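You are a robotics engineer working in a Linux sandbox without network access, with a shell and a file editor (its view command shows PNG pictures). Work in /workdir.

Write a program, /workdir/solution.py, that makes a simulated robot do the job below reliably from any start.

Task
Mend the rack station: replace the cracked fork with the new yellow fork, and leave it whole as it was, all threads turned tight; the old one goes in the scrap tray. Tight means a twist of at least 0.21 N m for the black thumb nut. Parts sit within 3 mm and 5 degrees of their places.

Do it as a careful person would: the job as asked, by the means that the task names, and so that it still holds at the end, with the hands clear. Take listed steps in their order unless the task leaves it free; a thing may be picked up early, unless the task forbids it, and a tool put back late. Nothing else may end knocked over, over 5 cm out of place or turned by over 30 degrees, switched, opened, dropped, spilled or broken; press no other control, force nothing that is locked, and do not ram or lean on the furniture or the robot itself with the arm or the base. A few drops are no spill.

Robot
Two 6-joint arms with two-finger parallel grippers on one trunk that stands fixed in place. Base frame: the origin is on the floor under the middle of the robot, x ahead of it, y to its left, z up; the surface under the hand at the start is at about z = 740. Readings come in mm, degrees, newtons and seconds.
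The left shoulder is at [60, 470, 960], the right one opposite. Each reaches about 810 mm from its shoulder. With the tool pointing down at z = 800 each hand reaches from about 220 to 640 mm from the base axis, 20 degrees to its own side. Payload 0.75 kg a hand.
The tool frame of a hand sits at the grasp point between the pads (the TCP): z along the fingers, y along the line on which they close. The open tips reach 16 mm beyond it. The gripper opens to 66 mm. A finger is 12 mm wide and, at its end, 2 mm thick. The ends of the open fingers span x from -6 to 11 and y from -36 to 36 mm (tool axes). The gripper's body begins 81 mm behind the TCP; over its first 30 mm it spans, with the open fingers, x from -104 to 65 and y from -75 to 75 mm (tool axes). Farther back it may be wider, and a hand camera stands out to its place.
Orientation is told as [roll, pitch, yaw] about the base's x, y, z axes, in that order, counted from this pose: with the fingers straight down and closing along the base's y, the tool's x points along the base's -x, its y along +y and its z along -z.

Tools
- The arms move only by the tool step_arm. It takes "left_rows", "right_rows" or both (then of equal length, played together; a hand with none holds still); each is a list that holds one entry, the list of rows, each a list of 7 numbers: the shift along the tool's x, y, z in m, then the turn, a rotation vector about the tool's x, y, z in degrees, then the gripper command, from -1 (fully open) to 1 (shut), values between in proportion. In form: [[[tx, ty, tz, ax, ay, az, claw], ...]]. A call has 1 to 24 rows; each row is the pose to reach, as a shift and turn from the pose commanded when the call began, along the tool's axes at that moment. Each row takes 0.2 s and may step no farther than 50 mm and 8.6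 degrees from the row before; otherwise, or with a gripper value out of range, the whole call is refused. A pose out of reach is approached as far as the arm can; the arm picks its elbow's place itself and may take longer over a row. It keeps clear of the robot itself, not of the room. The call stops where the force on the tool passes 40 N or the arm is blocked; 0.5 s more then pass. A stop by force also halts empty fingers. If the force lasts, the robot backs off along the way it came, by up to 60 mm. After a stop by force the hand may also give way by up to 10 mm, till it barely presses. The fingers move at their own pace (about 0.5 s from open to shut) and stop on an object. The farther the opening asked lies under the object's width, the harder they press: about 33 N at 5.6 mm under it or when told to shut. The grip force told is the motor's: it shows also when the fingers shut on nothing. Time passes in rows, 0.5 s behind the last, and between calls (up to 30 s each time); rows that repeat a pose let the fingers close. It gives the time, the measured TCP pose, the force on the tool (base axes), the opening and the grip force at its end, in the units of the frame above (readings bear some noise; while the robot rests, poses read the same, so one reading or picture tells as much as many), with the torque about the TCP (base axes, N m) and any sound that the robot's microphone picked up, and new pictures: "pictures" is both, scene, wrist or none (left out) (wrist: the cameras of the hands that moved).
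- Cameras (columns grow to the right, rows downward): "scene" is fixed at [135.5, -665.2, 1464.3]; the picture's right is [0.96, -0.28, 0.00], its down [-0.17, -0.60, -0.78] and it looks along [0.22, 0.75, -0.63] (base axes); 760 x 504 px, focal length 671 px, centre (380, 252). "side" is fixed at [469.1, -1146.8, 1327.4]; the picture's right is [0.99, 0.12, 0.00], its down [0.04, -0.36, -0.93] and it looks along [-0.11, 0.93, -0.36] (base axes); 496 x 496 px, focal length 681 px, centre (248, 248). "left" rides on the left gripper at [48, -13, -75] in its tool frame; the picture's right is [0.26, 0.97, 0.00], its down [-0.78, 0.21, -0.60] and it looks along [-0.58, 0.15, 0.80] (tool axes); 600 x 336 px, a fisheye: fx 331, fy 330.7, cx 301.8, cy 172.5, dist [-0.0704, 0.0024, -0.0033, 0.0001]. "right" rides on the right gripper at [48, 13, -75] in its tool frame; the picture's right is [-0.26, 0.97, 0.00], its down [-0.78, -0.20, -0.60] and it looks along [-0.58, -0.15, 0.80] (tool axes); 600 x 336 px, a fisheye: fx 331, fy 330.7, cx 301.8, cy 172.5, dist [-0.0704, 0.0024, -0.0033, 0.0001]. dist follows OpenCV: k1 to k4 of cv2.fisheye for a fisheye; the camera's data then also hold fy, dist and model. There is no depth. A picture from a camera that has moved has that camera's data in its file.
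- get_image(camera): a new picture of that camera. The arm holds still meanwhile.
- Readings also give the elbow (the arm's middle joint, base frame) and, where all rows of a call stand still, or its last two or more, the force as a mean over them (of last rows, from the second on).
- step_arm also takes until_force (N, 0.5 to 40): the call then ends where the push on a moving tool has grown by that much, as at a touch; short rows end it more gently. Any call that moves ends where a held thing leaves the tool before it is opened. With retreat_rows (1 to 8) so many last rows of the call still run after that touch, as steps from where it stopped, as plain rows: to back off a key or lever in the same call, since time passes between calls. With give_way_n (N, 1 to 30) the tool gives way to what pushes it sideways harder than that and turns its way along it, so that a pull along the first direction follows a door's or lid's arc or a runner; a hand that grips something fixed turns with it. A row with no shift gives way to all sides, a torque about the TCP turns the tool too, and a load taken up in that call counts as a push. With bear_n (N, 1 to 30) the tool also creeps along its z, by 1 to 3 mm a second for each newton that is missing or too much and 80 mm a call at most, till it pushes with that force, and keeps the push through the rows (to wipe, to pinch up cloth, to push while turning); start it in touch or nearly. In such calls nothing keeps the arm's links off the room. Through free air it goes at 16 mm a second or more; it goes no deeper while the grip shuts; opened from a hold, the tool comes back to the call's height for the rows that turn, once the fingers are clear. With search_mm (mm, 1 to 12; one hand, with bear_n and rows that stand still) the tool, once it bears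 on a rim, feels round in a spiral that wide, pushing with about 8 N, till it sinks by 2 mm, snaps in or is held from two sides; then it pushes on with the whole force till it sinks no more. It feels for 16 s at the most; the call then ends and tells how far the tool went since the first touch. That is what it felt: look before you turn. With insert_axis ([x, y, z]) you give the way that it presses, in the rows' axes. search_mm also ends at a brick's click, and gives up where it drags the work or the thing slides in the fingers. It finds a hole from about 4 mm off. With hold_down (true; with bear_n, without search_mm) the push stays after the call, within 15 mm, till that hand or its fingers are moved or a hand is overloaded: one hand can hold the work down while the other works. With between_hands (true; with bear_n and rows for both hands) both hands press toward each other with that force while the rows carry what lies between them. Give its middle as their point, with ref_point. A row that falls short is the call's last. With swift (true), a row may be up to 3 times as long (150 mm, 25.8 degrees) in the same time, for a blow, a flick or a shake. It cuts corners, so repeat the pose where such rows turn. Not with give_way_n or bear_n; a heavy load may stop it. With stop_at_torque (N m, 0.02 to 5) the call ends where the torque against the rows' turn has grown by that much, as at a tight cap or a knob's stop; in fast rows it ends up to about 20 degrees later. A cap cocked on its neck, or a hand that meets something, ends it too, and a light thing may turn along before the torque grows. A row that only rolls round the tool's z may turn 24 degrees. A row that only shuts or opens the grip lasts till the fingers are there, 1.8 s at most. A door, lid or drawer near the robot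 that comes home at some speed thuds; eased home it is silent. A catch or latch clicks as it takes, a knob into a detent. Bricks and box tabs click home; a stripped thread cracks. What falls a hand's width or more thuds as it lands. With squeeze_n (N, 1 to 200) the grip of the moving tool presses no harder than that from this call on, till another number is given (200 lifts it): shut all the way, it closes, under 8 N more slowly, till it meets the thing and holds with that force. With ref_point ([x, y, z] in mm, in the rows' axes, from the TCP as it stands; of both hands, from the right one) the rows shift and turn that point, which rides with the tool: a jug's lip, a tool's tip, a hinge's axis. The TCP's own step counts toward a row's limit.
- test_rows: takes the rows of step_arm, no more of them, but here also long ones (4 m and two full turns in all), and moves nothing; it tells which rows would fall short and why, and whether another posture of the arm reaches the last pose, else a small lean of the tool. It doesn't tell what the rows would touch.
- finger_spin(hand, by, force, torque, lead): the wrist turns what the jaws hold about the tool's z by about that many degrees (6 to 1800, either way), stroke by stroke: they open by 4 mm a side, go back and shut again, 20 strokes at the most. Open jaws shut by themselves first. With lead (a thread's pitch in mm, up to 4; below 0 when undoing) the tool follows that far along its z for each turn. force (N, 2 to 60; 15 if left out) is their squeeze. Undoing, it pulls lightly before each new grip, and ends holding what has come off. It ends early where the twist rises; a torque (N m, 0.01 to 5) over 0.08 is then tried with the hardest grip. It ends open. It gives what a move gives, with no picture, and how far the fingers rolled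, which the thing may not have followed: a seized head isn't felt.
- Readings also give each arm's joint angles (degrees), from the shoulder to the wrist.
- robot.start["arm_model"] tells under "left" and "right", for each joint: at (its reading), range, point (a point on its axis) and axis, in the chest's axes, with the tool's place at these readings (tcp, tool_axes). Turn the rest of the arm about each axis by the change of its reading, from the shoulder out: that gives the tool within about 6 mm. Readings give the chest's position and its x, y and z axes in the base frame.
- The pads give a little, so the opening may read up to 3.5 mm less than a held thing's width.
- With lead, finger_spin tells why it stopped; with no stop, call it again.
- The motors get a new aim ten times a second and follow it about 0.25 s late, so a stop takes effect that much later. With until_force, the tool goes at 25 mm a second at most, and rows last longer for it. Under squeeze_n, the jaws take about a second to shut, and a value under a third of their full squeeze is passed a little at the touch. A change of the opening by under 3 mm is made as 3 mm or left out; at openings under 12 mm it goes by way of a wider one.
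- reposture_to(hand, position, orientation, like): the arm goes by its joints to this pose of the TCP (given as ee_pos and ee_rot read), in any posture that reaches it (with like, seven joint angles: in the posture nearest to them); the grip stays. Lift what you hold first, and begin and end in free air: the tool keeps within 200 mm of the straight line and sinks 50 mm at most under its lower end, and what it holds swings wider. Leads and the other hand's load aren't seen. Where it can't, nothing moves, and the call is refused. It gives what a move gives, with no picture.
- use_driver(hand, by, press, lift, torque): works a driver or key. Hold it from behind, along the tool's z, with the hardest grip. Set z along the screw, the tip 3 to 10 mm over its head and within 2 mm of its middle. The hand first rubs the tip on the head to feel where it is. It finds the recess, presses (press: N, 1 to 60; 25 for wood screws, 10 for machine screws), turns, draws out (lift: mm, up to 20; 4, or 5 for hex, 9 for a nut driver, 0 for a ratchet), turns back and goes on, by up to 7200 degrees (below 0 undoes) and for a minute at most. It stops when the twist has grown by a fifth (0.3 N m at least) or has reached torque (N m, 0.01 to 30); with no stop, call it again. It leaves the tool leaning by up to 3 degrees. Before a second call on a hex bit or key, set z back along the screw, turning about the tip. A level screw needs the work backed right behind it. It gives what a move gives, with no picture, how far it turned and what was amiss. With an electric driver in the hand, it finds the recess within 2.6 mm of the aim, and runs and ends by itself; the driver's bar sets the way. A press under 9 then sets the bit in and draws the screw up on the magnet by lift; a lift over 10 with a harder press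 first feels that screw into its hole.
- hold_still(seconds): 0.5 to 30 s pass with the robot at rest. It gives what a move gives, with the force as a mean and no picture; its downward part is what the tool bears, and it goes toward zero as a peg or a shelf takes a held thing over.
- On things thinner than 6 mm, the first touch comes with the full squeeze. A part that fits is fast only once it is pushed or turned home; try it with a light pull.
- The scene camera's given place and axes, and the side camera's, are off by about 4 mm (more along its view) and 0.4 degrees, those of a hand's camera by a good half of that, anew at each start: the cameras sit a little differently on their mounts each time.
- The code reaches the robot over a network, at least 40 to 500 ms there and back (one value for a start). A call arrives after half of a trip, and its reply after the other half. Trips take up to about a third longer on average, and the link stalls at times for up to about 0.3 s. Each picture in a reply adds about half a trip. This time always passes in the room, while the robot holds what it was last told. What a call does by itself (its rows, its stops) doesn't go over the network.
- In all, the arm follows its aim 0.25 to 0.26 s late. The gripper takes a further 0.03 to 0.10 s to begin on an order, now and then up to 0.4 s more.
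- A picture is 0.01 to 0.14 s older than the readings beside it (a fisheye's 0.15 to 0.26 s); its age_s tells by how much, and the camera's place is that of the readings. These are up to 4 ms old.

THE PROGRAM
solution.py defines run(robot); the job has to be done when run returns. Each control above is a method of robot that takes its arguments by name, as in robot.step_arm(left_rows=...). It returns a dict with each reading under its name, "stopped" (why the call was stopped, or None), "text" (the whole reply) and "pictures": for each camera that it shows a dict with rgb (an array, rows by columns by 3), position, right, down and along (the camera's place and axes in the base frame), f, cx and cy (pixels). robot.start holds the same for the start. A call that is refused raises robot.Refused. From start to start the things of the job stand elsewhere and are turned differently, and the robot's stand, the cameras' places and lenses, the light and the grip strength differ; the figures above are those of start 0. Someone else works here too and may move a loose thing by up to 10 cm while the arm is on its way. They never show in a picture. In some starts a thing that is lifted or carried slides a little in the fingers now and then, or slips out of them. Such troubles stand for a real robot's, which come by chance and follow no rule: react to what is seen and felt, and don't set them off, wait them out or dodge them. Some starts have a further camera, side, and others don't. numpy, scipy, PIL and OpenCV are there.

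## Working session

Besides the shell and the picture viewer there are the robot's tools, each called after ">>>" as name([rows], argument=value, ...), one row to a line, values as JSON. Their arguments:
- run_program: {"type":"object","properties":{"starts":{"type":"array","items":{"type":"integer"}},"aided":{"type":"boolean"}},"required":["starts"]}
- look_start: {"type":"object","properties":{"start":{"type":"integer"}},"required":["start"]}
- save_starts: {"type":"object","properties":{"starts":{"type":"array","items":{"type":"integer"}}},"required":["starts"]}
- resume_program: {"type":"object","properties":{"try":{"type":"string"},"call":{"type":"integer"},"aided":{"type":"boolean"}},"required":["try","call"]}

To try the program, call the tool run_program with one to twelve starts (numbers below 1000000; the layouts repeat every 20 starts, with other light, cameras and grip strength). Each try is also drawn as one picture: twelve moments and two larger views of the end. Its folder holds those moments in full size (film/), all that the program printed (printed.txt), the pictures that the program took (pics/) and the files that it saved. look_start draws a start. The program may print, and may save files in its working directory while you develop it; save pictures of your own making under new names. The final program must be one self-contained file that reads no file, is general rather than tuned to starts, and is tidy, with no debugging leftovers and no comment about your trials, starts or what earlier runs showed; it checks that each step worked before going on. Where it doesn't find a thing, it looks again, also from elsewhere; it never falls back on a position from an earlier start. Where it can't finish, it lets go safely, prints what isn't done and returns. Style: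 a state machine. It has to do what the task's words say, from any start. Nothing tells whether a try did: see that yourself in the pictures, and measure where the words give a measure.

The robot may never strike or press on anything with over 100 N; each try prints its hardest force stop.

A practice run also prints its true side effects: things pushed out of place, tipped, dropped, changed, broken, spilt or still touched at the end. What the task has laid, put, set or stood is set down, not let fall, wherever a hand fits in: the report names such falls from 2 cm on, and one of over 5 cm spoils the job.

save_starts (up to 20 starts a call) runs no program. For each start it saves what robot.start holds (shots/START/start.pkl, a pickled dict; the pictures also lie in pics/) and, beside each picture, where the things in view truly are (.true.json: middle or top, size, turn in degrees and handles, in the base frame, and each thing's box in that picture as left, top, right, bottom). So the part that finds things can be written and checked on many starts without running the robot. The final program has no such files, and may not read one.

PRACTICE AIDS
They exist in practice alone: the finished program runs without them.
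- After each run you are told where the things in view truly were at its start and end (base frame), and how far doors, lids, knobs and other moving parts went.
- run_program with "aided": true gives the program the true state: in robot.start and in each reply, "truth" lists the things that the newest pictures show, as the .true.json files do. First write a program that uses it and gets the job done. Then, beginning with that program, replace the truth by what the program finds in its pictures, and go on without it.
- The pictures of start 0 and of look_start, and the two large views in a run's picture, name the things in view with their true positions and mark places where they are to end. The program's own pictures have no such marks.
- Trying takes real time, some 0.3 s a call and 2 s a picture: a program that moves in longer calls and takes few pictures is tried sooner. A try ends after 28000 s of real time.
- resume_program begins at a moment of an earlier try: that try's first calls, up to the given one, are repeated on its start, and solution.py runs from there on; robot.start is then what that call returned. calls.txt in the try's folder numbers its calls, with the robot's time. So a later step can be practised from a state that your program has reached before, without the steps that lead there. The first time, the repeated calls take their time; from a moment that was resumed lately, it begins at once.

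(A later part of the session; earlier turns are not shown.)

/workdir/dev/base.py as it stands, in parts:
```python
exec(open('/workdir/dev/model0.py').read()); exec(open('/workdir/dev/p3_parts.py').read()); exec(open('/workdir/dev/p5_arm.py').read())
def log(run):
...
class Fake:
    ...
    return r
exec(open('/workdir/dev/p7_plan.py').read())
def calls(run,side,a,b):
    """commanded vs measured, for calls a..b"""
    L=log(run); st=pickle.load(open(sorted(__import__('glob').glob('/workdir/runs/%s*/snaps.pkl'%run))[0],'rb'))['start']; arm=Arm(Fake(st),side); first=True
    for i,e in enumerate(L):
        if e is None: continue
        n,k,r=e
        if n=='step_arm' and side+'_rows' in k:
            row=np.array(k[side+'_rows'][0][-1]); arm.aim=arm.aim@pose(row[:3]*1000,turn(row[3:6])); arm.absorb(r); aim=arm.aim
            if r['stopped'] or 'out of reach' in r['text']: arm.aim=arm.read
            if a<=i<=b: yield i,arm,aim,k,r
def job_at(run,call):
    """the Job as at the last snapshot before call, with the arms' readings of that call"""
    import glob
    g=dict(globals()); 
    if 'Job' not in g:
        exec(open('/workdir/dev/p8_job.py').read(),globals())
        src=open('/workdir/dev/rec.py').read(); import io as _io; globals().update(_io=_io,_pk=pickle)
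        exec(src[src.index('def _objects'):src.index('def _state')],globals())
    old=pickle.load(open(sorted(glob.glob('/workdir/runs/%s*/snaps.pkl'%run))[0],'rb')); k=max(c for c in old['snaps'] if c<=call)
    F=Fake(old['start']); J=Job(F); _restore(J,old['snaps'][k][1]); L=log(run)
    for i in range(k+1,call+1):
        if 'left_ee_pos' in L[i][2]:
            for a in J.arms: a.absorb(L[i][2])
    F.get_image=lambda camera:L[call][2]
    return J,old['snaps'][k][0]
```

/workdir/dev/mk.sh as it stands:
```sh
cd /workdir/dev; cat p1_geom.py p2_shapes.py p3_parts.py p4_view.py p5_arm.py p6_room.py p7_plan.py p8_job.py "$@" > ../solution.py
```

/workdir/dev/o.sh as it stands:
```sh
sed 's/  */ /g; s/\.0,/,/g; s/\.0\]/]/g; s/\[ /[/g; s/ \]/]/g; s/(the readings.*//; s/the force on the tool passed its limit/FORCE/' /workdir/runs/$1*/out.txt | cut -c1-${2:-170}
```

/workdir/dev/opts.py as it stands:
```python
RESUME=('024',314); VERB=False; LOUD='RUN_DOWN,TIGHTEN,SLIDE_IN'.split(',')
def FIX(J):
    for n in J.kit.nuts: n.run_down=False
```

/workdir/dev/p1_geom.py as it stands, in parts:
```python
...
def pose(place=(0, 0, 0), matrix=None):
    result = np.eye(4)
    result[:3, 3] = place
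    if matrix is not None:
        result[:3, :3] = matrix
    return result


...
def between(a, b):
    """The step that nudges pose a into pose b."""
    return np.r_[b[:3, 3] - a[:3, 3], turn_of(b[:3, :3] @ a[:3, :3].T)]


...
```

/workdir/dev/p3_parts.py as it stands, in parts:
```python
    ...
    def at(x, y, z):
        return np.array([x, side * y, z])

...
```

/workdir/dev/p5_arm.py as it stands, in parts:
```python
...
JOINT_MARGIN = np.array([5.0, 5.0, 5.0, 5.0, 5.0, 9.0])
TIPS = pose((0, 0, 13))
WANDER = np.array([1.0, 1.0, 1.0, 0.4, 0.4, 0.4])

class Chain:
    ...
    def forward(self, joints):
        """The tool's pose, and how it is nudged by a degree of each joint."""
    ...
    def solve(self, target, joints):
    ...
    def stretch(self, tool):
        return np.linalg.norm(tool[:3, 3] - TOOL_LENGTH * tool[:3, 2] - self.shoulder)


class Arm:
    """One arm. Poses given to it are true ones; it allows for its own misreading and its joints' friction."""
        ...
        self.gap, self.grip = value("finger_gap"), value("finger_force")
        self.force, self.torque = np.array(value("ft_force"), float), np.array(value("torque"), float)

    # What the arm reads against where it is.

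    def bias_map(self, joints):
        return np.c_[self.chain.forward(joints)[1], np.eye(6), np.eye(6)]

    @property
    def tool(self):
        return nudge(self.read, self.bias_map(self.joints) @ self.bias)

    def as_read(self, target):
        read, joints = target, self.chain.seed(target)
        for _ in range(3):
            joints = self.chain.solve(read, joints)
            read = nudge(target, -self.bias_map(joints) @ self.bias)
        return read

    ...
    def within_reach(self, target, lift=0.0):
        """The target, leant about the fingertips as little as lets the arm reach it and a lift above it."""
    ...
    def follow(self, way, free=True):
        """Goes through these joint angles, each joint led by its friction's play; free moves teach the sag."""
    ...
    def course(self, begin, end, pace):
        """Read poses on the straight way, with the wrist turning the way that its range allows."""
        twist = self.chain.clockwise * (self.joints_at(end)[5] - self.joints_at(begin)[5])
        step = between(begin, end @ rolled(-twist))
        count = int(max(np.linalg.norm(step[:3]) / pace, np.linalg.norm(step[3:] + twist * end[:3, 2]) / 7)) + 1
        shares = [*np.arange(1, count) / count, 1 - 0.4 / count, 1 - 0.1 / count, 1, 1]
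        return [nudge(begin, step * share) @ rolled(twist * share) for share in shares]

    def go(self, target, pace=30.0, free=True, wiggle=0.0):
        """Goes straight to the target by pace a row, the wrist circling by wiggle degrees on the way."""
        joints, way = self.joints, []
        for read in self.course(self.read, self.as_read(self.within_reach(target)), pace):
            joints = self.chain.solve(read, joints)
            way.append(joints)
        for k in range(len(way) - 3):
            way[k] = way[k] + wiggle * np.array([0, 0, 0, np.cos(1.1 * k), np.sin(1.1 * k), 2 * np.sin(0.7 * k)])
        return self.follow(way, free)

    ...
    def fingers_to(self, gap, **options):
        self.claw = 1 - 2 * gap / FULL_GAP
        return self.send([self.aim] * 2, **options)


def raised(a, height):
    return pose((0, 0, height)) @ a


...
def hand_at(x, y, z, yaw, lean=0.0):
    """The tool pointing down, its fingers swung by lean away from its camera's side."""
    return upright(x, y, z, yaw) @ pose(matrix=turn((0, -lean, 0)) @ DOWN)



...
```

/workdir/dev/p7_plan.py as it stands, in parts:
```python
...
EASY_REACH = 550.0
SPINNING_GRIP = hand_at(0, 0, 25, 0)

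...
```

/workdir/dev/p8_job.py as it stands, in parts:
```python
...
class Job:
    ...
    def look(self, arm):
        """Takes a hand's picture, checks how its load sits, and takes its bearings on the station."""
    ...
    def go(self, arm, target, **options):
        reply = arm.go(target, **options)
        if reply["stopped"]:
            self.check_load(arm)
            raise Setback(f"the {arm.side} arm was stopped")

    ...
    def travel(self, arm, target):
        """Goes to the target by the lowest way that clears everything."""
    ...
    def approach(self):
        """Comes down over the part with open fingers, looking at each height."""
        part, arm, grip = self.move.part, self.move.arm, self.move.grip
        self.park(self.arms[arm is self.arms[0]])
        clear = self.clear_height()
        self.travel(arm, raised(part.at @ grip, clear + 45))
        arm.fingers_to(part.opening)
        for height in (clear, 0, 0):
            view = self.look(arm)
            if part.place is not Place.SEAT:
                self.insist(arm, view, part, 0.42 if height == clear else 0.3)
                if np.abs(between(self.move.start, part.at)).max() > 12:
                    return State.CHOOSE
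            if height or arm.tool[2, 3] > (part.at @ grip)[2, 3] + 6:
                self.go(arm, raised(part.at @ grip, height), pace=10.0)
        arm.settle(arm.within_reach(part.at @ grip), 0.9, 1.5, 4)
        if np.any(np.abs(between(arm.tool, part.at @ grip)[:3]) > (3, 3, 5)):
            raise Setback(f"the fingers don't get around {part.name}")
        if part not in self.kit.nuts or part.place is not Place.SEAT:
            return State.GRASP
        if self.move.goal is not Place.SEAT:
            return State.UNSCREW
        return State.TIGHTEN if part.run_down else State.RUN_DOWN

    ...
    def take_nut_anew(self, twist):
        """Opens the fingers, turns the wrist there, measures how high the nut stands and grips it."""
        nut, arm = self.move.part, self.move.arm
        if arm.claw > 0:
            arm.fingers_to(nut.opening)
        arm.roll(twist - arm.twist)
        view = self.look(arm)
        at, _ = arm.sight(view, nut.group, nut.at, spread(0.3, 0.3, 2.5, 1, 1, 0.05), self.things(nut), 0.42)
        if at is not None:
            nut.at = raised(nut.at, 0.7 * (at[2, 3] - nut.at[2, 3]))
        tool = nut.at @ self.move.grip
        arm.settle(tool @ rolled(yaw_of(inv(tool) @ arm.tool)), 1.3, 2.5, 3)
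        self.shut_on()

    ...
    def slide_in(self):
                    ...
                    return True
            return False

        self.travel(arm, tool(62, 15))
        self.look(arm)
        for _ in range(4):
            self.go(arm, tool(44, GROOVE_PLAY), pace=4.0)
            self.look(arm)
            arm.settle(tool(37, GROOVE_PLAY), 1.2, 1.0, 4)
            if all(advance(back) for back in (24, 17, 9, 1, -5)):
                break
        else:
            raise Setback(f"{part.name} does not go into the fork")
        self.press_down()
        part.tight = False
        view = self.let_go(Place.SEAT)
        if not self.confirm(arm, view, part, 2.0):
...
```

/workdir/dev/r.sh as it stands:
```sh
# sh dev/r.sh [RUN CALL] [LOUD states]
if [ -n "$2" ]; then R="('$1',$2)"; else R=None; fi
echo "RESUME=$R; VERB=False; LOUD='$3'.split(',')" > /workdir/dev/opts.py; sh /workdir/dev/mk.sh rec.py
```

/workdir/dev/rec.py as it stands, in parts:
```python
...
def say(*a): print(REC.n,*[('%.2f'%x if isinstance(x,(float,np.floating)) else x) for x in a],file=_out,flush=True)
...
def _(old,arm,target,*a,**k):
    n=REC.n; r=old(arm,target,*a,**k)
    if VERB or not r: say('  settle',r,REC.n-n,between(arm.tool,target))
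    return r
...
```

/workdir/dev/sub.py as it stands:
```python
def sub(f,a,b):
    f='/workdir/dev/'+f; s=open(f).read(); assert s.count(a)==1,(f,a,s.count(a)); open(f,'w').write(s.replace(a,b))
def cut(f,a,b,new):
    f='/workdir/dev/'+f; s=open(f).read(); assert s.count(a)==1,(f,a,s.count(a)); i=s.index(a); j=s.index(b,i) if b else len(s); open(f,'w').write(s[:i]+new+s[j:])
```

```bash
cd /workdir && sh dev/o.sh 026; cat > /tmp/a.py <<'E'
exec(open('/workdir/dev/base.py').read())
np.set_printoptions(precision=2,suppress=True,linewidth=200)
for i,arm,aim,k,r in calls('026','left',315,330):
    qa=arm.chain.solve(aim,arm.joints)
    print(i,len(k['left_rows'][0]),arm.read[:3,3],'aim',aim[:3,3],'q',arm.joints,'e',qa-arm.joints,'%.0f'%arm.chain.stretch(aim),r['stopped'])
E
python3 /tmp/a.py
```

```text
314 == the left nut left grip [] ~0 602 SEAT -> SEAT [0. 48.] t=616
325 settle False 4 [-0.9 0.6 -5.7 0.4 0.4 -0.2]
325 SETBACK Setback("the fingers don't get around the left nut")
325 RECOVER
325 RETIRE
328 END t=644 setbacks 1
315 7 [453.1  38.3 937.3] aim [ 331.53  139.59 1056.98] q [47.5  53.14 28.31  0.49 95.19  0.17] e [ -3.98 -25.48  26.23  16.57  21.15  48.67] 563 None
316 2 [453.1  38.2 937.4] aim [ 331.53  139.59 1056.98] q [47.51 53.2  28.18  0.49 95.26  0.18] e [ -3.98 -25.54  26.35  16.57  21.08  48.67] 563 None
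318 8 [453.8  34.8 893.8] aim [ 308.28  142.04 1013.1 ] q [47.58 56.67 29.78  0.8  92.29  0.04] e [ -3.19 -32.54  39.69  17.71  14.6   46.11] 529 None
320 6 [451.3  37.  869.2] aim [ 301.72  144.49 1000.51] q [47.58 56.84 34.13  0.9  88.97 -0.21] e [ -2.76 -34.01  39.71  17.25  14.65  45.82] 518 None
322 12 [455.7  37.2 867.8] aim [298.46 141.68 995.53] q [47.39 57.2  33.7   0.5  88.44 -0.1 ] e [ -2.15 -34.08  40.78  18.01  14.48  46.34] 516 None
323 12 [452.3  37.1 861.4] aim [298.7  140.26 997.53] q [47.54 57.55 34.24  0.8  88.35 -0.16] e [ -2.25 -34.33  39.68  17.89  14.86  46.52] 517 None
324 12 [452.8  37.2 873.7] aim [ 301.39  140.   1001.89] q [47.46 56.39 34.16  0.9  88.89 -0.03] e [ -2.28 -33.03  38.6   17.55  15.04  46.54] 521 None
325 12 [453.6  35.9 877.4] aim [ 301.14  139.76 1000.86] q [47.52 55.92 34.37  0.8  88.46  0.03] e [ -2.28 -32.56  38.56  17.6   15.28  46.37] 520 None
326 4 [453.1  35.5 900.6] aim [ 317.59  138.65 1027.98] q [47.55 56.8  28.22  0.9  93.92  0.14] e [ -3.37 -31.4   36.01  17.1   15.9   47.21] 542 None
327 17 [ 222.9  335.1 1036.2] aim [  44.2   166.7  1321.65] q [ 38.66 -29.47 122.24   0.96  84.97 -23.08] e [  38.19   44.9  -103.42   45.69   59.59  124.47] 628 None
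328 4 [ 223.4  334.  1030.4] aim [  45.04  165.37 1313.94] q [ 38.81 -28.12 122.39   0.96  84.99 -22.95] e [  36.82   44.25 -103.56   48.36   58.57  125.19] 619 None
```

```bash
cd /workdir && python3 - <<'E'
exec(open('dev/sub.py').read())
sub('base.py',"arm=Arm(Fake(st),side); first=True\n","""arm=Arm(Fake(st),side); n0=min(i for i,e in enumerate(L) if e is not None)
    if n0: arm.aim=job_at(run,n0)[0].arms[side=='right'].aim
""")
E
python3 /tmp/a.py; sed -i 's/026/025/' /tmp/a.py; python3 /tmp/a.py
```

```text
315 7 [453.1  38.3 937.3] aim [451.76  36.11 937.79] q [47.5  53.14 28.31  0.49 95.19  0.17] e [ 0.26  0.37 -0.81 -0.05  0.38  0.47] 600 None
316 2 [453.1  38.2 937.4] aim [451.76  36.11 937.79] q [47.51 53.2  28.18  0.49 95.26  0.18] e [ 0.25  0.32 -0.68 -0.05  0.31  0.47] 600 None
318 8 [453.8  34.8 893.8] aim [452.16  36.4  888.07] q [47.58 56.67 29.78  0.8  92.29  0.04] e [ 0.01 -0.06  1.2  -0.   -0.43 -0.38] 597 None
320 6 [451.3  37.  869.2] aim [453.64  37.58 873.79] q [47.58 56.84 34.13  0.9  88.97 -0.21] e [-0.18 -0.84  0.76 -0.09 -0.74 -0.25] 593 None
322 12 [455.7  37.2 867.8] aim [451.03  35.93 867.98] q [47.39 57.2  33.7   0.5  88.44 -0.1 ] e [ 0.33 -0.74  1.4   0.27 -0.47  0.39] 593 None
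323 12 [452.3  37.1 861.4] aim [449.54  35.58 869.9 ] q [47.54 57.55 34.24  0.8  88.35 -0.16] e [ 0.25 -1.44  1.19  0.14 -0.35  0.41] 592 None
324 12 [452.8  37.2 873.7] aim [449.72  35.29 875.03] q [47.46 56.39 34.16  0.9  88.89 -0.03] e [ 0.33 -0.81  1.32  0.06 -0.82  0.28] 592 None
325 12 [453.6  35.9 877.4] aim [449.68  34.92 874.01] q [47.52 55.92 34.37  0.8  88.46  0.03] e [ 0.3  -0.29  1.22  0.13 -0.57  0.15] 592 None
326 4 [453.1  35.5 900.6] aim [450.99  33.67 905.7 ] q [47.55 56.8  28.22  0.9  93.92  0.14] e [ 0.27 -1.27  1.5   0.01 -0.93  0.16] 598 None
327 17 [ 222.9  335.1 1036.2] aim [ 221.4   337.3  1035.56] q [ 38.66 -29.47 122.24   0.96  84.97 -23.08] e [-0.1  -0.15  0.21 -0.12  0.45 -0.29] 342 None
328 4 [ 223.4  334.  1030.4] aim [ 223.15  333.01 1029.2 ] q [ 38.81 -28.12 122.39   0.96  84.99 -22.95] e [ 0.52  0.83 -0.37 -0.29  0.57  0.42] 344 None
315 7 [452.9  38.3 937.4] aim [451.76  36.11 937.79] q [47.52 53.07 28.44  0.49 95.14  0.19] e [ 0.24  0.45 -0.94 -0.05  0.43  0.46] 600 None
316 2 [452.9  38.2 937.5] aim [451.76  36.11 937.79] q [47.53 53.12 28.31  0.49 95.21  0.2 ] e [ 0.24  0.39 -0.81 -0.05  0.36  0.45] 600 None
318 8 [453.2  35.2 891.8] aim [452.3   36.56 888.17] q [47.6  56.6  30.29  0.8  92.05 -0.05] e [-0.03 -0.01  0.72  0.   -0.2  -0.28] 597 None
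320 6 [452.5  36.5 868.3] aim [454.29  37.34 878.48] q [47.56 56.75 34.49  0.8  88.31 -0.24] e [-0.16 -1.19  0.38 -0.08 -0.04 -0.18] 593 None
322 12 [455.1  37.  871. ] aim [450.89  36.06 869.64] q [47.37 57.23 33.03  0.7  89.18 -0.11] e [ 0.34 -0.74  1.71  0.07 -0.8   0.46] 593 None
323 12 [452.9  37.6 864.1] aim [449.78  35.81 870.07] q [47.46 57.37 34.08  0.8  88.6  -0.24] e [ 0.33 -1.25  1.29  0.03 -0.54  0.55] 592 None
324 12 [455.1  36.3 878.7] aim [449.78  35.25 873.95] q [47.45 56.27 33.43  0.6  89.04 -0.03] e [ 0.37 -0.59  2.04  0.24 -1.02  0.38] 592 None
325 12 [452.   36.9 868.8] aim [448.66  35.36 870.55] q [47.54 56.6  34.68  0.9  88.36  0.04] e [ 0.33 -0.81  1.23  0.05 -0.6   0.24] 592 None
326 4 [451.8  36.8 897.3] aim [449.14  34.55 897.74] q [47.56 56.58 29.27  0.9  93.59  0.04] e [ 0.31 -0.76  1.4   0.09 -0.99  0.37] 597 None
327 17 [ 223.4  335.  1035.4] aim [ 221.56  336.97 1034.8 ] q [ 38.32 -29.29 122.27   1.26  84.89 -23.65] e [ 0.28 -0.18  0.22 -0.41  0.45  0.44] 342 None
```

```bash
cd /workdir && sh dev/r.sh 024 314; cat >> dev/opts.py <<'E'
def EXP(J):
    arm=J.move.arm; part=J.move.part; base=raised(part.at@J.move.grip,8)
    J.travel(arm,raised(base,50)); arm.fingers_to(66); J.look(arm); J.go(arm,raised(base,15),pace=10.)
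    rng=np.random.default_rng(1)
    for rep in range(12):
        mode=rep%3
        J.go(arm,raised(base,22),pace=10.)
        tgt=arm.within_reach(base); J.go(arm,tgt,pace=10.)
        goal=arm.as_read(tgt); ms=[between(arm.read,goal)[:3]]
        for k in range(4):
            miss=between(arm.read,goal); jac=arm.chain.forward(arm.joints)[1].copy(); jac[:,1]=0
            W=np.array([1,1,1,1,1,1.])
            d=np.linalg.lstsq(jac*W[:,None],W*miss,rcond=None)[0]; q=arm.joints+d; arm.lead[1]=0
            if mode==0: arm.follow([q,q])
            elif mode==1: arm.follow([q-d*s for s in (.7,.4,.2,.1,0,0)])
            else:
                back=np.array([.2,0,.4,.2,-.4,.4]); arm.follow([q-back*s for s in (1,1,.7,.45,.25,.1,0,0)])
            ms.append(between(arm.read,goal)[:3])
        say(mode,*ms,'tilt %.1f'%np.linalg.norm(between(arm.read,goal)[3:]))
E
```

```text
(no output)
```

>>> resume_program(try="024_start1", call=314)

```text
start 1: the program ran to its end; ended at 749 s after 76 calls; force stops 0; side effects: none; picture: runs/027_start1/film.png
truly, at the start (base frame, mm): yellow fork middle [364.0, 124.0, 747.0], turned 131.0 degrees; clamp bar middle [455.0, -10.0, 830.0], turned -90.0 degrees; empty tool holder middle [395.0, -10.0, 831.0], turned -90.0 degrees; black thumb nut middle [455.0, 38.0, 845.0], turned -90.0 degrees; black thumb nut middle [455.0, -58.0, 845.0], turned -90.0 degrees; cracked fork middle [425.0, -10.0, 817.0], turned -90.0 degrees; fork scrap top [440.0, -210.0, 744.0], turned -90.0 degrees; scrap tray middle [440.0, -210.0, 752.0], turned -90.0 degrees; flange disc middle [355.0, -380.0, 744.0], turned -90.0 degrees; long sanding strip middle [460.0, -380.0, 763.0], turned 0.0 degrees; rack station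 leaflet middle [637.0, -10.0, 873.0], turned -90.0 degrees; long sanding strip middle [460.0, -418.0, 763.0], turned 0.0 degrees; long sanding strip middle [460.0, -456.0, 763.0], turned 0.0 degrees; flange disc middle [355.0, -470.0, 744.0], turned -90.0 degrees; long strip rack middle [460.0, -475.0, 747.0], turned -90.0 degrees; long sanding strip middle [460.0, -494.0, 763.0], turned 0.0 degrees
truly, at the end (base frame, mm): yellow fork middle [425.0, -10.0, 817.0], turned -90.0 degrees; clamp bar middle [456.0, -11.0, 830.0], turned -90.0 degrees; empty tool holder middle [276.0, -295.0, 802.0], turned -90.0 degrees; black thumb nut middle [455.0, 38.0, 853.0], turned -34.0 degrees; black thumb nut middle [303.0, -175.0, 749.0], turned -33.0 degrees; cracked fork middle [436.0, -210.0, 751.0], turned -90.0 degrees; fork scrap top [441.0, -210.0, 744.0], turned -90.0 degrees; rack station leaflet middle [637.0, -10.0, 873.0], turned -90.0 degrees; scrap tray middle [441.0, -210.0, 752.0], turned -90.0 degrees; flange disc middle [355.0, -380.0, 744.0], turned -90.0 degrees; flange disc middle [355.0, -470.0, 744.0], turned -90.0 degrees; long sanding strip middle [460.0, -380.0, 763.0], turned 0.0 degrees; long sanding strip middle [460.0, -418.0, 763.0], turned 0.0 degrees; slotted hub middle [345.0, -560.0, 758.0], turned -90.0 degrees; long sanding strip middle [460.0, -456.0, 763.0], turned 0.0 degrees; long sanding strip middle [460.0, -494.0, 763.0], turned 0.0 degrees
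```

```bash
cd /workdir && sh dev/o.sh 027
```

```text
324 0 [-0.6 0.9 -1.7] [0.7 -0.1 1.8] [-3.2 1.5 -9.1] [0.5 -2.4 12.5] [1.6 0.7 -4.] tilt 0.2
330 1 [-0.2 -0.3 1.9] [-0.4 -0.5 -2.1] [-1.6 -0.9 -2.] [1.9 1.6 1.2] [0.5 -1. 2.2] tilt 0.3
336 2 [-0.3 -0.9 1.5] [1.4 -1.1 4.3] [1.4 -2.2 3.] [0.5 -1.6 1.1] [-0.1 2.2 -7.3] tilt 1.1
342 0 [-0.8 0.7 0.1] [0.5 -0.7 1.9] [-1.3 0.9 -9.4] [0.7 -2.2 10.9] [1.4 -0.9 1.4] tilt 0.7
348 1 [-0.9 1. 1.2] [-0.6 0.7 -5.9] [0.9 -0.5 3.] [-0.7 0. -1.8] [-0.1 -1.1 1.8] tilt 0.2
354 2 [2.2 -0.1 0.1] [-0.3 -1.3 7.7] [-1.2 0.8 -6.3] [2.9 -0.8 2.] [-0.4 -0.2 2.] tilt 0.5
360 0 [0.4 0.2 -0.1] [1. -0.3 -0.6] [0.2 0.4 -5.4] [-1.1 0.3 -0.2] [0.2 -1.1 -0.2] tilt 0.2
366 1 [-1.3 0.7 -0.6] [2. -0.5 0.5] [-1.8 2.3 -6.8] [-0.9 2.1 -2.] [1.4 -1.9 5.3] tilt 1.4
372 2 [1.6 -1.6 3.2] [0.1 0.2 1.3] [2.1 -0.6 4.8] [-0.2 -0.5 -1.3] [-1.6 0.9 -3.4] tilt 0.4
378 0 [0.3 0.9 1.8] [-0.5 0.6 -5.1] [0.1 0.7 -0.8] [-0.1 -1.8 5.] [-1. -1. -5.] tilt 0.3
384 1 [-0.1 0.6 0.5] [0.9 -0.3 1.1] [-1.6 2.2 -6.6] [1.8 -1.5 9.8] [0.2 -0.1 -1.2] tilt 0.2
390 2 [-0.2 0.4 -0.5] [1.8 -0.2 5.4] [-1.6 -1.1 -0.3] [0.2 0.2 -1.9] [0.2 -1. 3.] tilt 0.1
390 END t=748 setbacks 0
```

```bash
cd /workdir && cat > /tmp/a.py <<'E'
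exec(open('/workdir/dev/base.py').read())
np.set_printoptions(precision=2,suppress=True,linewidth=200)
for i,arm,aim,k,r in calls('027','left',318,366):
    qa=arm.chain.solve(aim,arm.joints)
    print(i,len(k['left_rows'][0]),'%.1f'%arm.read[2,3],'q',arm.joints[:5],'cmd',qa[:5],'e',(qa-arm.joints)[:5])
E
python3 /tmp/a.py
```

```text
Traceback (most recent call last):
  File "/tmp/a.py", line 3, in <module>
    for i,arm,aim,k,r in calls('027','left',318,366):
                         ~~~~~^^^^^^^^^^^^^^^^^^^^^^
  File "<string>", line 41, in calls
  File "<string>", line 60, in job_at
TypeError: 'NoneType' object is not subscriptable
```

```bash
cd /workdir && python3 - <<'E'
exec(open('dev/sub.py').read())
sub('base.py',"arm.aim=job_at(run,n0)[0].arms[side=='right'].aim","arm.aim=job_at(src or run,n0)[0].arms[side=='right'].aim")
sub('base.py',"def calls(run,side,a,b):","def calls(run,side,a,b,src=None):")
E
sed -i "s/318,366)/318,366,'024')/" /tmp/a.py; python3 /tmp/a.py
```

```text
318 7 891.4 q [47.54 56.89 29.81  0.8  92.95] cmd [47.81 56.7  30.27  0.82 92.47] e [ 0.27 -0.19  0.46  0.02 -0.48]
319 5 901.8 q [47.55 58.2  25.24  0.81 96.  ] cmd [47.68 56.86 27.43  0.85 94.4 ] e [ 0.12 -1.34  2.19  0.05 -1.6 ]
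320 6 881.4 q [47.54 56.84 31.82  0.8  90.39] cmd [47.5  54.52 34.    0.88 89.03] e [-0.04 -2.31  2.18  0.07 -1.36]
321 2 877.9 q [47.57 56.69 32.77  0.8  89.98] cmd [47.36 55.47 33.86  0.91 89.27] e [-0.22 -1.22  1.09  0.11 -0.72]
322 2 888.8 q [47.36 56.46 31.17  0.9  90.53] cmd [47.11 55.41 32.97  0.94 89.59] e [-0.26 -1.04  1.81  0.04 -0.94]
323 2 867.2 q [47.37 56.81 34.57  0.9  88.56] cmd [47.64 55.31 34.87  0.89 88.8 ] e [ 0.26 -1.5   0.3  -0.01  0.24]
324 2 883.7 q [47.69 56.55 31.93  0.8  90.86] cmd [47.85 55.48 32.62  0.85 90.25] e [ 0.16 -1.07  0.69  0.05 -0.61]
325 5 903.2 q [47.58 57.54 26.27  0.8  95.33] cmd [47.16 56.46 28.38  0.95 94.07] e [-0.42 -1.08  2.11  0.15 -1.26]
326 6 877.8 q [47.46 56.57 33.04  0.9  89.65] cmd [47.08 54.28 34.79  0.98 88.82] e [-0.38 -2.29  1.76  0.08 -0.82]
327 6 881.8 q [47.4  56.59 32.23  1.   90.43] cmd [47.25 55.11 33.7   0.94 89.39] e [-0.15 -1.48  1.47 -0.06 -1.04]
328 6 881.7 q [47.42 56.31 32.78  0.6  89.85] cmd [47.64 55.12 34.72  0.76 88.87] e [ 0.22 -1.19  1.94  0.15 -0.99]
329 6 878.5 q [47.77 56.57 32.89  0.8  89.79] cmd [47.84 55.01 35.14  1.04 88.57] e [ 0.07 -1.57  2.26  0.23 -1.22]
330 6 877.5 q [47.5  56.42 33.37  0.8  89.66] cmd [47.06 55.12 33.97  1.07 89.19] e [-0.43 -1.3   0.6   0.27 -0.46]
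331 6 901.4 q [47.33 58.34 25.06  1.01 95.65] cmd [47.09 56.27 28.79  1.1  93.81] e [-0.24 -2.07  3.73  0.1  -1.84]
332 6 878.2 q [47.35 56.19 33.69  1.09 89.26] cmd [47.72 53.92 35.36  0.94 88.59] e [ 0.37 -2.27  1.67 -0.16 -0.67]
333 8 875.4 q [47.49 56.1  34.4   1.   88.95] cmd [47.84 54.59 35.47  0.95 88.48] e [ 0.35 -1.5   1.06 -0.05 -0.47]
334 8 876.7 q [47.45 55.86 34.61  0.9  89.07] cmd [47.85 54.55 35.14  0.88 88.6 ] e [ 0.4  -1.31  0.53 -0.02 -0.47]
335 8 878.6 q [47.53 55.54 34.88  0.6  88.63] cmd [47.88 54.45 35.05  0.87 88.38] e [ 0.35 -1.09  0.18  0.26 -0.25]
336 8 887.0 q [47.67 55.43 33.5   0.8  89.12] cmd [47.87 54.31 35.23  1.   88.07] e [ 0.2  -1.12  1.73  0.2  -1.05]
337 5 903.9 q [47.63 58.06 25.13  0.9  95.96] cmd [47.27 56.4  28.27  1.04 94.01] e [-0.36 -1.66  3.13  0.13 -1.95]
338 6 879.6 q [47.45 56.81 32.22  1.   90.02] cmd [47.11 54.13 34.83  0.99 88.67] e [-0.34 -2.68  2.61 -0.01 -1.34]
339 2 877.8 q [47.45 56.89 32.41  1.   90.35] cmd [47.32 55.07 34.43  0.81 89.4 ] e [-0.13 -1.82  2.03 -0.19 -0.96]
340 2 889.1 q [47.46 56.67 30.69  0.9  91.39] cmd [47.52 55.1  33.45  0.71 89.51] e [ 0.06 -1.56  2.76 -0.19 -1.88]
341 2 868.8 q [47.47 56.97 33.96  0.7  89.11] cmd [47.69 55.01 35.37  0.7  88.43] e [ 0.22 -1.96  1.41 -0.   -0.68]
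342 2 878.3 q [47.54 56.87 32.35  0.9  90.63] cmd [47.82 55.14 33.23  0.93 89.74] e [ 0.29 -1.73  0.88  0.03 -0.89]
343 6 901.4 q [47.57 56.55 28.56  0.91 93.94] cmd [47.71 55.9  28.9   0.89 93.59] e [ 0.14 -0.65  0.34 -0.01 -0.36]
344 6 878.5 q [47.56 56.59 32.86  0.7  89.4 ] cmd [47.49 55.32 34.17  0.84 89.03] e [-0.08 -1.27  1.31  0.14 -0.37]
345 6 885.6 q [47.53 56.44 31.79  0.8  90.62] cmd [47.27 55.05 33.13  1.01 89.75] e [-0.26 -1.39  1.34  0.21 -0.86]
346 6 876.7 q [47.46 56.47 33.44  1.1  89.54] cmd [47.17 54.99 34.65  1.05 88.93] e [-0.29 -1.48  1.21 -0.05 -0.61]
347 6 881.5 q [47.44 56.35 32.75  0.91 89.85] cmd [47.34 55.   33.5   0.75 89.44] e [-0.1  -1.35  0.75 -0.15 -0.41]
348 6 877.9 q [47.45 56.42 33.3   0.8  89.63] cmd [47.58 54.95 34.61  0.73 88.97] e [ 0.13 -1.47  1.31 -0.07 -0.66]
349 6 906.0 q [47.44 56.78 27.23  0.8  94.94] cmd [47.79 56.2  28.44  0.83 94.05] e [ 0.35 -0.58  1.21  0.03 -0.89]
350 6 879.6 q [47.58 55.84 34.1   1.1  89.31] cmd [47.87 54.88 34.37  0.92 89.  ] e [ 0.29 -0.97  0.28 -0.18 -0.31]
351 8 872.0 q [47.46 56.1  35.06  0.7  88.  ] cmd [47.84 54.92 34.92  0.87 88.37] e [ 0.38 -1.18 -0.14  0.16  0.37]
352 8 886.0 q [47.49 55.97 32.63  0.8  89.84] cmd [47.86 55.03 33.96  0.95 89.22] e [ 0.37 -0.94  1.33  0.15 -0.62]
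353 8 877.7 q [47.69 55.88 34.39  0.8  89.28] cmd [47.87 54.97 34.67  0.98 88.78] e [ 0.18 -0.9   0.28  0.18 -0.5 ]
354 8 877.7 q [47.45 55.98 34.2   0.9  88.66] cmd [47.78 54.93 34.56  1.02 88.55] e [ 0.32 -1.04  0.35  0.12 -0.11]
355 6 905.6 q [47.52 57.04 26.81  0.9  94.9 ] cmd [47.8  56.6  27.53  0.98 94.48] e [ 0.28 -0.43  0.72  0.08 -0.42]
356 6 879.8 q [47.54 55.87 34.01  0.9  88.97] cmd [47.75 54.75 33.67  0.93 89.44] e [ 0.22 -1.11 -0.34  0.03  0.48]
357 2 880.3 q [47.58 56.   33.65  0.8  89.49] cmd [47.64 55.21 34.21  0.89 89.02] e [ 0.06 -0.8   0.56  0.09 -0.48]
358 2 885.1 q [47.57 56.05 32.65  0.8  90.15] cmd [47.36 55.27 34.15  0.98 88.95] e [-0.21 -0.78  1.5   0.18 -1.2 ]
359 2 879.9 q [47.4  56.05 33.64  1.   88.95] cmd [47.13 55.28 34.63  1.04 88.53] e [-0.28 -0.77  0.99  0.04 -0.43]
360 2 879.9 q [47.44 56.14 33.46  0.9  89.64] cmd [47.51 55.29 34.64  0.86 89.  ] e [ 0.07 -0.85  1.18 -0.04 -0.64]
361 6 899.0 q [47.43 56.68 28.75  0.9  93.61] cmd [47.76 56.8  28.13  0.82 93.98] e [ 0.33  0.12 -0.62 -0.09  0.37]
362 5 880.3 q [47.52 56.99 31.73  0.7  90.32] cmd [47.83 55.18 33.31  0.77 89.59] e [ 0.32 -1.81  1.58  0.07 -0.73]
363 6 879.2 q [47.57 57.01 31.91  1.   91.04] cmd [47.79 56.06 32.93  1.01 90.42] e [ 0.22 -0.95  1.02  0.01 -0.62]
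364 6 886.5 q [47.55 57.38 29.8   0.8  91.57] cmd [47.54 56.06 32.45  0.83 89.89] e [-0.01 -1.31  2.65  0.03 -1.68]
365 6 881.7 q [47.57 57.84 29.8   0.9  91.61] cmd [47.38 56.27 32.94  0.92 90.07] e [-0.19 -1.58  3.14  0.02 -1.54]
366 6 874.4 q [47.47 57.74 31.4   0.9  91.41] cmd [47.15 56.46 32.73  0.87 90.82] e [-0.32 -1.28  1.34 -0.02 -0.6 ]
```

```bash
cd /workdir && sh dev/r.sh 024 314; cat >> dev/opts.py <<'E'
def EXP(J):
    arm=J.move.arm; part=J.move.part; base=raised(part.at@J.move.grip,8)
    J.travel(arm,raised(base,50)); arm.fingers_to(66); J.look(arm); J.go(arm,raised(base,15),pace=10.)
    def way(reads):
        j=arm.joints; w=[]
        for r in reads: j=arm.chain.solve(r,j); w.append(j)
        return w
    for mode in (0,1,2,3,4):
        ms=[]
        for rep in range(10):
            tgt=arm.within_reach(base); goal=arm.as_read(tgt)
            if mode==0: J.go(arm,raised(base,15),pace=10.); J.go(arm,tgt,pace=10.)
            if mode==1: arm.follow(way([raised(goal,h) for h in (8,15,15,10,5,2,.5,0,0)]))
            if mode==2: arm.follow(way([raised(goal,h) for h in (8,8,8,4,2,.5,0,0)]))
            if mode==3: arm.follow(way([raised(goal,h) for h in (8,15,15,12,9,6,4,3,2,1.5,1,.5,.2,0,0)]))
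            if mode==4: arm.follow([q-np.array([0,.05*h,0,0,0,0]) for q,h in zip(way([raised(goal,h) for h in (8,15,15,10,5,2,.5,0,0)]),(8,15,15,10,5,2,.5,0,0))])
            ms.append(between(arm.read,goal)[:3])
        ms=np.array(ms); say(mode,ms.mean(0),ms[1:].std(0),ms[:,2])
E
```

```text
(no output)
```

>>> resume_program(try="024_start1", call=314)

```text
start 1: the program ran to its end; ended at 764 s after 64 calls; force stops 0; side effects: none; picture: runs/028_start1/film.png
truly, at the start (base frame, mm): yellow fork middle [364.0, 124.0, 747.0], turned 131.0 degrees; clamp bar middle [455.0, -10.0, 830.0], turned -90.0 degrees; empty tool holder middle [395.0, -10.0, 831.0], turned -90.0 degrees; black thumb nut middle [455.0, 38.0, 845.0], turned -90.0 degrees; black thumb nut middle [455.0, -58.0, 845.0], turned -90.0 degrees; cracked fork middle [425.0, -10.0, 817.0], turned -90.0 degrees; fork scrap top [440.0, -210.0, 744.0], turned -90.0 degrees; scrap tray middle [440.0, -210.0, 752.0], turned -90.0 degrees; flange disc middle [355.0, -380.0, 744.0], turned -90.0 degrees; long sanding strip middle [460.0, -380.0, 763.0], turned 0.0 degrees; rack station leaflet middle [637.0, -10.0, 873.0], turned -90.0 degrees; long sanding strip middle [460.0, -418.0, 763.0], turned 0.0 degrees; long sanding strip middle [460.0, -456.0, 763.0], turned 0.0 degrees; flange disc middle [355.0, -470.0, 744.0], turned -90.0 degrees; long strip rack middle [460.0, -475.0, 747.0], turned -90.0 degrees; long sanding strip middle [460.0, -494.0, 763.0], turned 0.0 degrees
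truly, at the end (base frame, mm): yellow fork middle [425.0, -10.0, 817.0], turned -90.0 degrees; clamp bar middle [456.0, -11.0, 830.0], turned -90.0 degrees; empty tool holder middle [276.0, -295.0, 802.0], turned -90.0 degrees; black thumb nut middle [455.0, 38.0, 853.0], turned -34.0 degrees; black thumb nut middle [303.0, -175.0, 749.0], turned -33.0 degrees; cracked fork middle [436.0, -210.0, 751.0], turned -90.0 degrees; fork scrap top [441.0, -210.0, 744.0], turned -90.0 degrees; rack station leaflet middle [637.0, -10.0, 873.0], turned -90.0 degrees; scrap tray middle [441.0, -210.0, 752.0], turned -90.0 degrees; flange disc middle [355.0, -380.0, 744.0], turned -90.0 degrees; flange disc middle [355.0, -470.0, 744.0], turned -90.0 degrees; long sanding strip middle [460.0, -380.0, 763.0], turned 0.0 degrees; long sanding strip middle [460.0, -418.0, 763.0], turned 0.0 degrees; slotted hub middle [345.0, -560.0, 758.0], turned -90.0 degrees; long sanding strip middle [460.0, -456.0, 763.0], turned 0.0 degrees; long sanding strip middle [460.0, -494.0, 763.0], turned 0.0 degrees
```

```bash
cd /workdir && sh dev/o.sh 028
```

```text
338 0 [0.1 -0.2 1.3] [1.1 1.3 2.6] [2.2 -1.6 -1.4 6.1 3.9 0.7 3.5 -1.5 1.9 -0.7]
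348 1 [-0.3 0. -1.1] [0.8 1. 3.7] [-0. -2.9 -5.6 1.8 2.9 1.4 -2.3 3.5 -1.3 -7.8]
358 2 [0.2 0.1 0.6] [0.6 1.2 3.3] [4.9 2.1 -3. 5.9 -5.1 -2.2 0.4 1.4 -1.3 3.6]
368 3 [-0. -0.1 0.3] [0.4 0.5 1.7] [0.5 -0.2 0.8 0.9 -4.3 1.7 0.2 0.6 1.6 1.6]
378 4 [0.2 -0.2 0.5] [1. 0.6 2.1] [4.3 0.8 -2.7 -1.3 1. -2.1 4.2 2.4 -0.6 -0.9]
378 END t=764 setbacks 0
```

```bash
cd /workdir && python3 - <<'E'
exec(open('dev/sub.py').read())
cut('p5_arm.py',"    def go(self, target","    @property\n    def twist",'''    def way_through(self, reads):
        way = [self.joints]
        for read in reads:
            way.append(self.chain.solve(read, way[-1]))
        return way[1:]

    def go(self, target, pace=30.0, free=True, wiggle=0.0):
        """Goes straight to the target by pace a row, the wrist circling by wiggle degrees on the way."""
        way = self.way_through(self.course(self.read, self.as_read(self.within_reach(target)), pace))
        for k in range(len(way) - 3):
            way[k] = way[k] + wiggle * np.array([0, 0, 0, np.cos(1.1 * k), np.sin(1.1 * k), 2 * np.sin(0.7 * k)])
        return self.follow(way, free)

    def settle(self, target, flat, height, tries=4):
        """Comes down on the target anew, ever slower, until it is met within flat and height."""
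        goal = self.as_read(target)
        for _ in range(tries):
            miss = between(self.read, goal)
            if np.linalg.norm(miss[:2]) <= flat and abs(miss[2]) <= height and np.abs(miss[3:]).max() <= flat:
                break
            self.follow(self.way_through(raised(goal, rise) for rise in SOFT_LANDING))

''')
sub('p5_arm.py',"TIPS = pose((0, 0, 13))\n","SOFT_LANDING = (8, 15, 15, 12, 9, 6, 4, 3, 2, 1.5, 1, 0.5, 0.2, 0, 0)\nTIPS = pose((0, 0, 13))\n")
sub('p8_job.py',"arm.settle(arm.within_reach(part.at @ grip), 0.9, 1.5, 4)","arm.settle(arm.within_reach(part.at @ grip), 1.0, 1.5, 5)")
sub('p8_job.py',"1.3, 2.5, 3)","1.3, 2.5)")
sub('p8_job.py',"1.2, 1.0, 4)","1.2, 1.0)")
sub('p7_plan.py',"hand_at(0, 0, 25, 0)","hand_at(0, 0, 26, 0)")
sub('rec.py',"    if VERB or not r: say('  settle',r,REC.n-n,between(arm.tool,target))","    if VERB or REC.n-n>3: say('  settle',REC.n-n,between(arm.tool,target))")
E
sh dev/r.sh 024 314 RUN_DOWN,TIGHTEN,SLIDE_IN; cat >> dev/opts.py <<'E'
def FIX(J):
    for n in J.kit.nuts: n.run_down=False
E
```

```text
(no output)
```

>>> resume_program(try="024_start1", call=314, aided=true)

```text
start 1: the program ran to its end; ended at 1144 s after 249 calls; force stops 0; side effects: none; picture: runs/029_start1/film.png
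truly, at the start (base frame, mm): yellow fork middle [364.0, 124.0, 747.0], turned 131.0 degrees; clamp bar middle [455.0, -10.0, 830.0], turned -90.0 degrees; empty tool holder middle [395.0, -10.0, 831.0], turned -90.0 degrees; black thumb nut middle [455.0, 38.0, 845.0], turned -90.0 degrees; black thumb nut middle [455.0, -58.0, 845.0], turned -90.0 degrees; cracked fork middle [425.0, -10.0, 817.0], turned -90.0 degrees; fork scrap top [440.0, -210.0, 744.0], turned -90.0 degrees; scrap tray middle [440.0, -210.0, 752.0], turned -90.0 degrees; flange disc middle [355.0, -380.0, 744.0], turned -90.0 degrees; long sanding strip middle [460.0, -380.0, 763.0], turned 0.0 degrees; rack station leaflet middle [637.0, -10.0, 873.0], turned -90.0 degrees; long sanding strip middle [460.0, -418.0, 763.0], turned 0.0 degrees; long sanding strip middle [460.0, -456.0, 763.0], turned 0.0 degrees; flange disc middle [355.0, -470.0, 744.0], turned -90.0 degrees; long strip rack middle [460.0, -475.0, 747.0], turned -90.0 degrees; long sanding strip middle [460.0, -494.0, 763.0], turned 0.0 degrees
truly, at the end (base frame, mm): yellow fork middle [425.0, -10.0, 817.0], turned -90.0 degrees; clamp bar middle [456.0, -11.0, 830.0], turned -90.0 degrees; empty tool holder middle [395.0, -10.0, 831.0], turned -90.0 degrees; black thumb nut middle [455.0, 38.0, 845.0], turned -68.0 degrees; black thumb nut middle [455.0, -58.0, 846.0], turned 49.0 degrees; cracked fork middle [436.0, -210.0, 751.0], turned -90.0 degrees; fork scrap top [441.0, -210.0, 744.0], turned -90.0 degrees; flange disc middle [355.0, -380.0, 744.0], turned -90.0 degrees; flange disc middle [355.0, -470.0, 744.0], turned -90.0 degrees; long sanding strip middle [460.0, -380.0, 763.0], turned 0.0 degrees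; long sanding strip middle [460.0, -418.0, 763.0], turned 0.0 degrees; scrap tray middle [441.0, -210.0, 752.0], turned -90.0 degrees; slotted hub middle [345.0, -560.0, 758.0], turned -90.0 degrees; long sanding strip middle [460.0, -456.0, 763.0], turned 0.0 degrees; long sanding strip middle [460.0, -494.0, 763.0], turned 0.0 degrees; long strip rack middle [460.0, -475.0, 747.0], turned -90.0 degrees
```

```bash
cd /workdir && sh dev/o.sh 029
```

```text
314 == the left nut left grip [] ~0 602 SEAT -> SEAT [0. 48.] t=616
323 RUN_DOWN
325 gauge 0.74 83 h 8.00 saw 6.19
331 roll 319 got 318.6 T 0.05 e5 0.9 z 126.29 gap 28.50
334 gauge 0.74 83 h 5.63 saw 5.42
338 roll 319 got 318.5 T 0.06 e5 1.4 z 127.73 gap 28.50
341 gauge 0.74 84 h 4.38 saw 4.64
345 roll 319 got 318.2 T 0.05 e5 1.0 z 126.90 gap 28.90
348 gauge 0.78 83 h 3.45 saw 3.34
353 roll 319 got 317.8 T 0.08 e5 0.6 z 124.41 gap 28.10
356 gauge 0.72 83 h 2.27 saw 1.89
359 roll 308 got 307.5 T 0.07 e5 0.6 z 124.80 gap 28.90
361 == the right nut right grip [2] ~24 495 TABLE -> SEAT [0. -48.] t=724
371 GRASP
374 LOWER_ON
388 placed [-0.4 -0.2 8. -0. -0. -0.] true-belief [0 0 0] yaw 0 tilt 0/0
388 == the right nut right grip [] ~0 580 SEAT -> SEAT [0. -48.] t=771
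400 settle 5 [1.1 -0.3 -0.9 -0.1 0.2 0.]
400 RUN_DOWN
402 gauge 0.63 85 h 8.00 saw 6.94
406 roll 320 got 319.1 T 0.08 e5 0.6 z 125.60 gap 28.90
409 gauge 0.60 85 h 6.15 saw 5.70
412 roll 318 got 318.1 T 0.07 e5 0.2 z 126.30 gap 28.10
415 gauge 0.55 85 h 4.73 saw 4.81
418 roll 319 got 318.7 T 0.07 e5 0.2 z 124.91 gap 28.90
421 gauge 0.53 85 h 3.68 saw 3.13
424 roll 319 got 318.3 T 0.09 e5 0.6 z 125.09 gap 28.50
427 see r 0.45 445 [-0.1 0.2 0.2 0. 0.1 0.]
427 gauge 0.54 85 h 2.19 saw 2.17
429 roll 320 got 319.1 T 0.05 e5 0.3 z 121.09 gap 28.90
432 gauge 0.54 85 h 1.07 saw 1.16
435 roll 319 got 318.4 T 0.08 e5 0.5 z 123.10 gap 28.90
438 gauge 0.55 85 h 0.02 saw 0.04
440 ! stopped in row 14 (right hand): the torque grew by the amount asked; the commanded pose is 
441 roll 320 got 297.8 T -0.06 e5 0.1 z 118.53 gap 28.10
442 roll -130 got -129.7 T -0.02 e5 -0.2 z 119.22 gap 28.10
444 == the left nut left grip [] ~0 602 SEAT -> SEAT [0. 48.] t=891
454 TIGHTEN
456 gauge 0.73 83 h 0.94 saw 1.13
460 settle 4 [0.1 -1.5 6.2 -0.4 -0.3 0.]
462 roll 160 got 159.6 T 0.06 e5 0.4 z 116.33 gap 28.10
465 gauge 0.75 83 h 0.52 saw 0.49
470 roll 160 got 159.1 T 0.11 e5 0.7 z 123.64 gap 28.90
473 gauge 0.78 83 h -0.05 saw -0.09
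477 settle 4 [0.7 -0.2 6. -0.2 -0.4 0.2]
479 roll 160 got 159.6 T 0.08 e5 0.2 z 114.90 gap 28.90
482 gauge 0.71 83 h -0.63 saw -1.35
486 settle 4 [0.6 -1.7 7.5 -0.6 -0.6 -0.1]
488 ! stopped in row 18 (left hand): the torque grew by the amount asked; the commanded pose is 
489 roll 160 got 127.9 T -0.15 e5 0.0 z 112.00 gap 28.50
490 roll 5 got 3.5 T 0.36 e5 1.5 z 111.90 gap 28.50
491 roll 3 got 2.6 T 0.41 e5 1.9 z 112.00 gap 28.50
493 == the right nut right grip [] ~0 580 SEAT -> SEAT [0. -48.] t=1007
509 settle 5 [0.5 1.3 0.2 0.2 0.1 0.5]
509 TIGHTEN
511 gauge 0.50 85 h -0.55 saw -0.69
514 ! stopped in row 6 (right hand): the torque grew by the amount asked; the commanded pose is 
515 roll 160 got 38.1 T 0.07 e5 1.3 z 122.06 gap 28.90
516 roll 5 got 4.4 T 0.29 e5 1.9 z 122.06 gap 28.90
517 roll 3 got 3.2 T 0.21 e5 1.7 z 121.96 gap 28.90
518 roll 5 got 4.8 T 0.29 e5 1.9 z 121.96 gap 28.90
519 roll 3 got 3.1 T 0.28 e5 1.8 z 121.97 gap 28.90
520 roll 3 got 3.2 T 0.35 e5 1.6 z 121.87 gap 28.90
521 roll 3 got 3.0 T 0.33 e5 1.6 z 121.87 gap 28.90
522 roll 3 got 2.9 T 0.33 e5 1.7 z 121.88 gap 29.30
523 roll 3 got 3.1 T 0.30 e5 1.6 z 121.87 gap 29.30
524 roll 3 got 3.1 T 0.25 e5 1.5 z 121.88 gap 28.90
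525 roll 5 got 5.1 T 0.21 e5 1.3 z 121.70 gap 28.10
526 roll 5 got 4.6 T 0.34 e5 1.7 z 121.61 gap 28.10
527 roll 3 got 3.0 T 0.39 e5 1.7 z 121.51 gap 28.10
529 == the tool holder right grip [2] ~20 504 TABLE -> SEAT [-60. 0.] t=1068
539 GRASP
541 holder 0.45 243 [-1.1 -0.1 -0.] 
542 SLIDE_IN
551 settle 4 [-0.2 0.2 -0.1 0. -0.1 0.2]
552 go [-26.1 0.1 1. -0.6 -0. 0.1] lag 1.0 Fz -5
553 go [-19.2 -0.1 1.2 -0.5 -0. 0.] lag 0.8 Fz -4
554 go [-12.8 -0.8 0.9 -0.5 0.3 0.1] lag 1.1 Fz -4
555 go [-11.4 -0.2 1.6 -0.4 0.2 0.2] lag 2.9 Fz -10
556 go [-4.3 -0.1 0.6 -0.3 0.2 0.3] lag 1.4 Fz -4
557 go [-0.5 -0.6 0.8 -0.6 0.6 0.5] lag 1.2 Fz -1
558 go [-0.2 0. 0.9 -0.1 0.2 -0.4] lag -3.4 Fz -2
561 placed [0.4 0.1 0. 0. 0. -0.4] true-belief [0 0 1] yaw 0 tilt 0/0
561 INSPECT
561 RETIRE
563 END t=1143 setbacks 0
```

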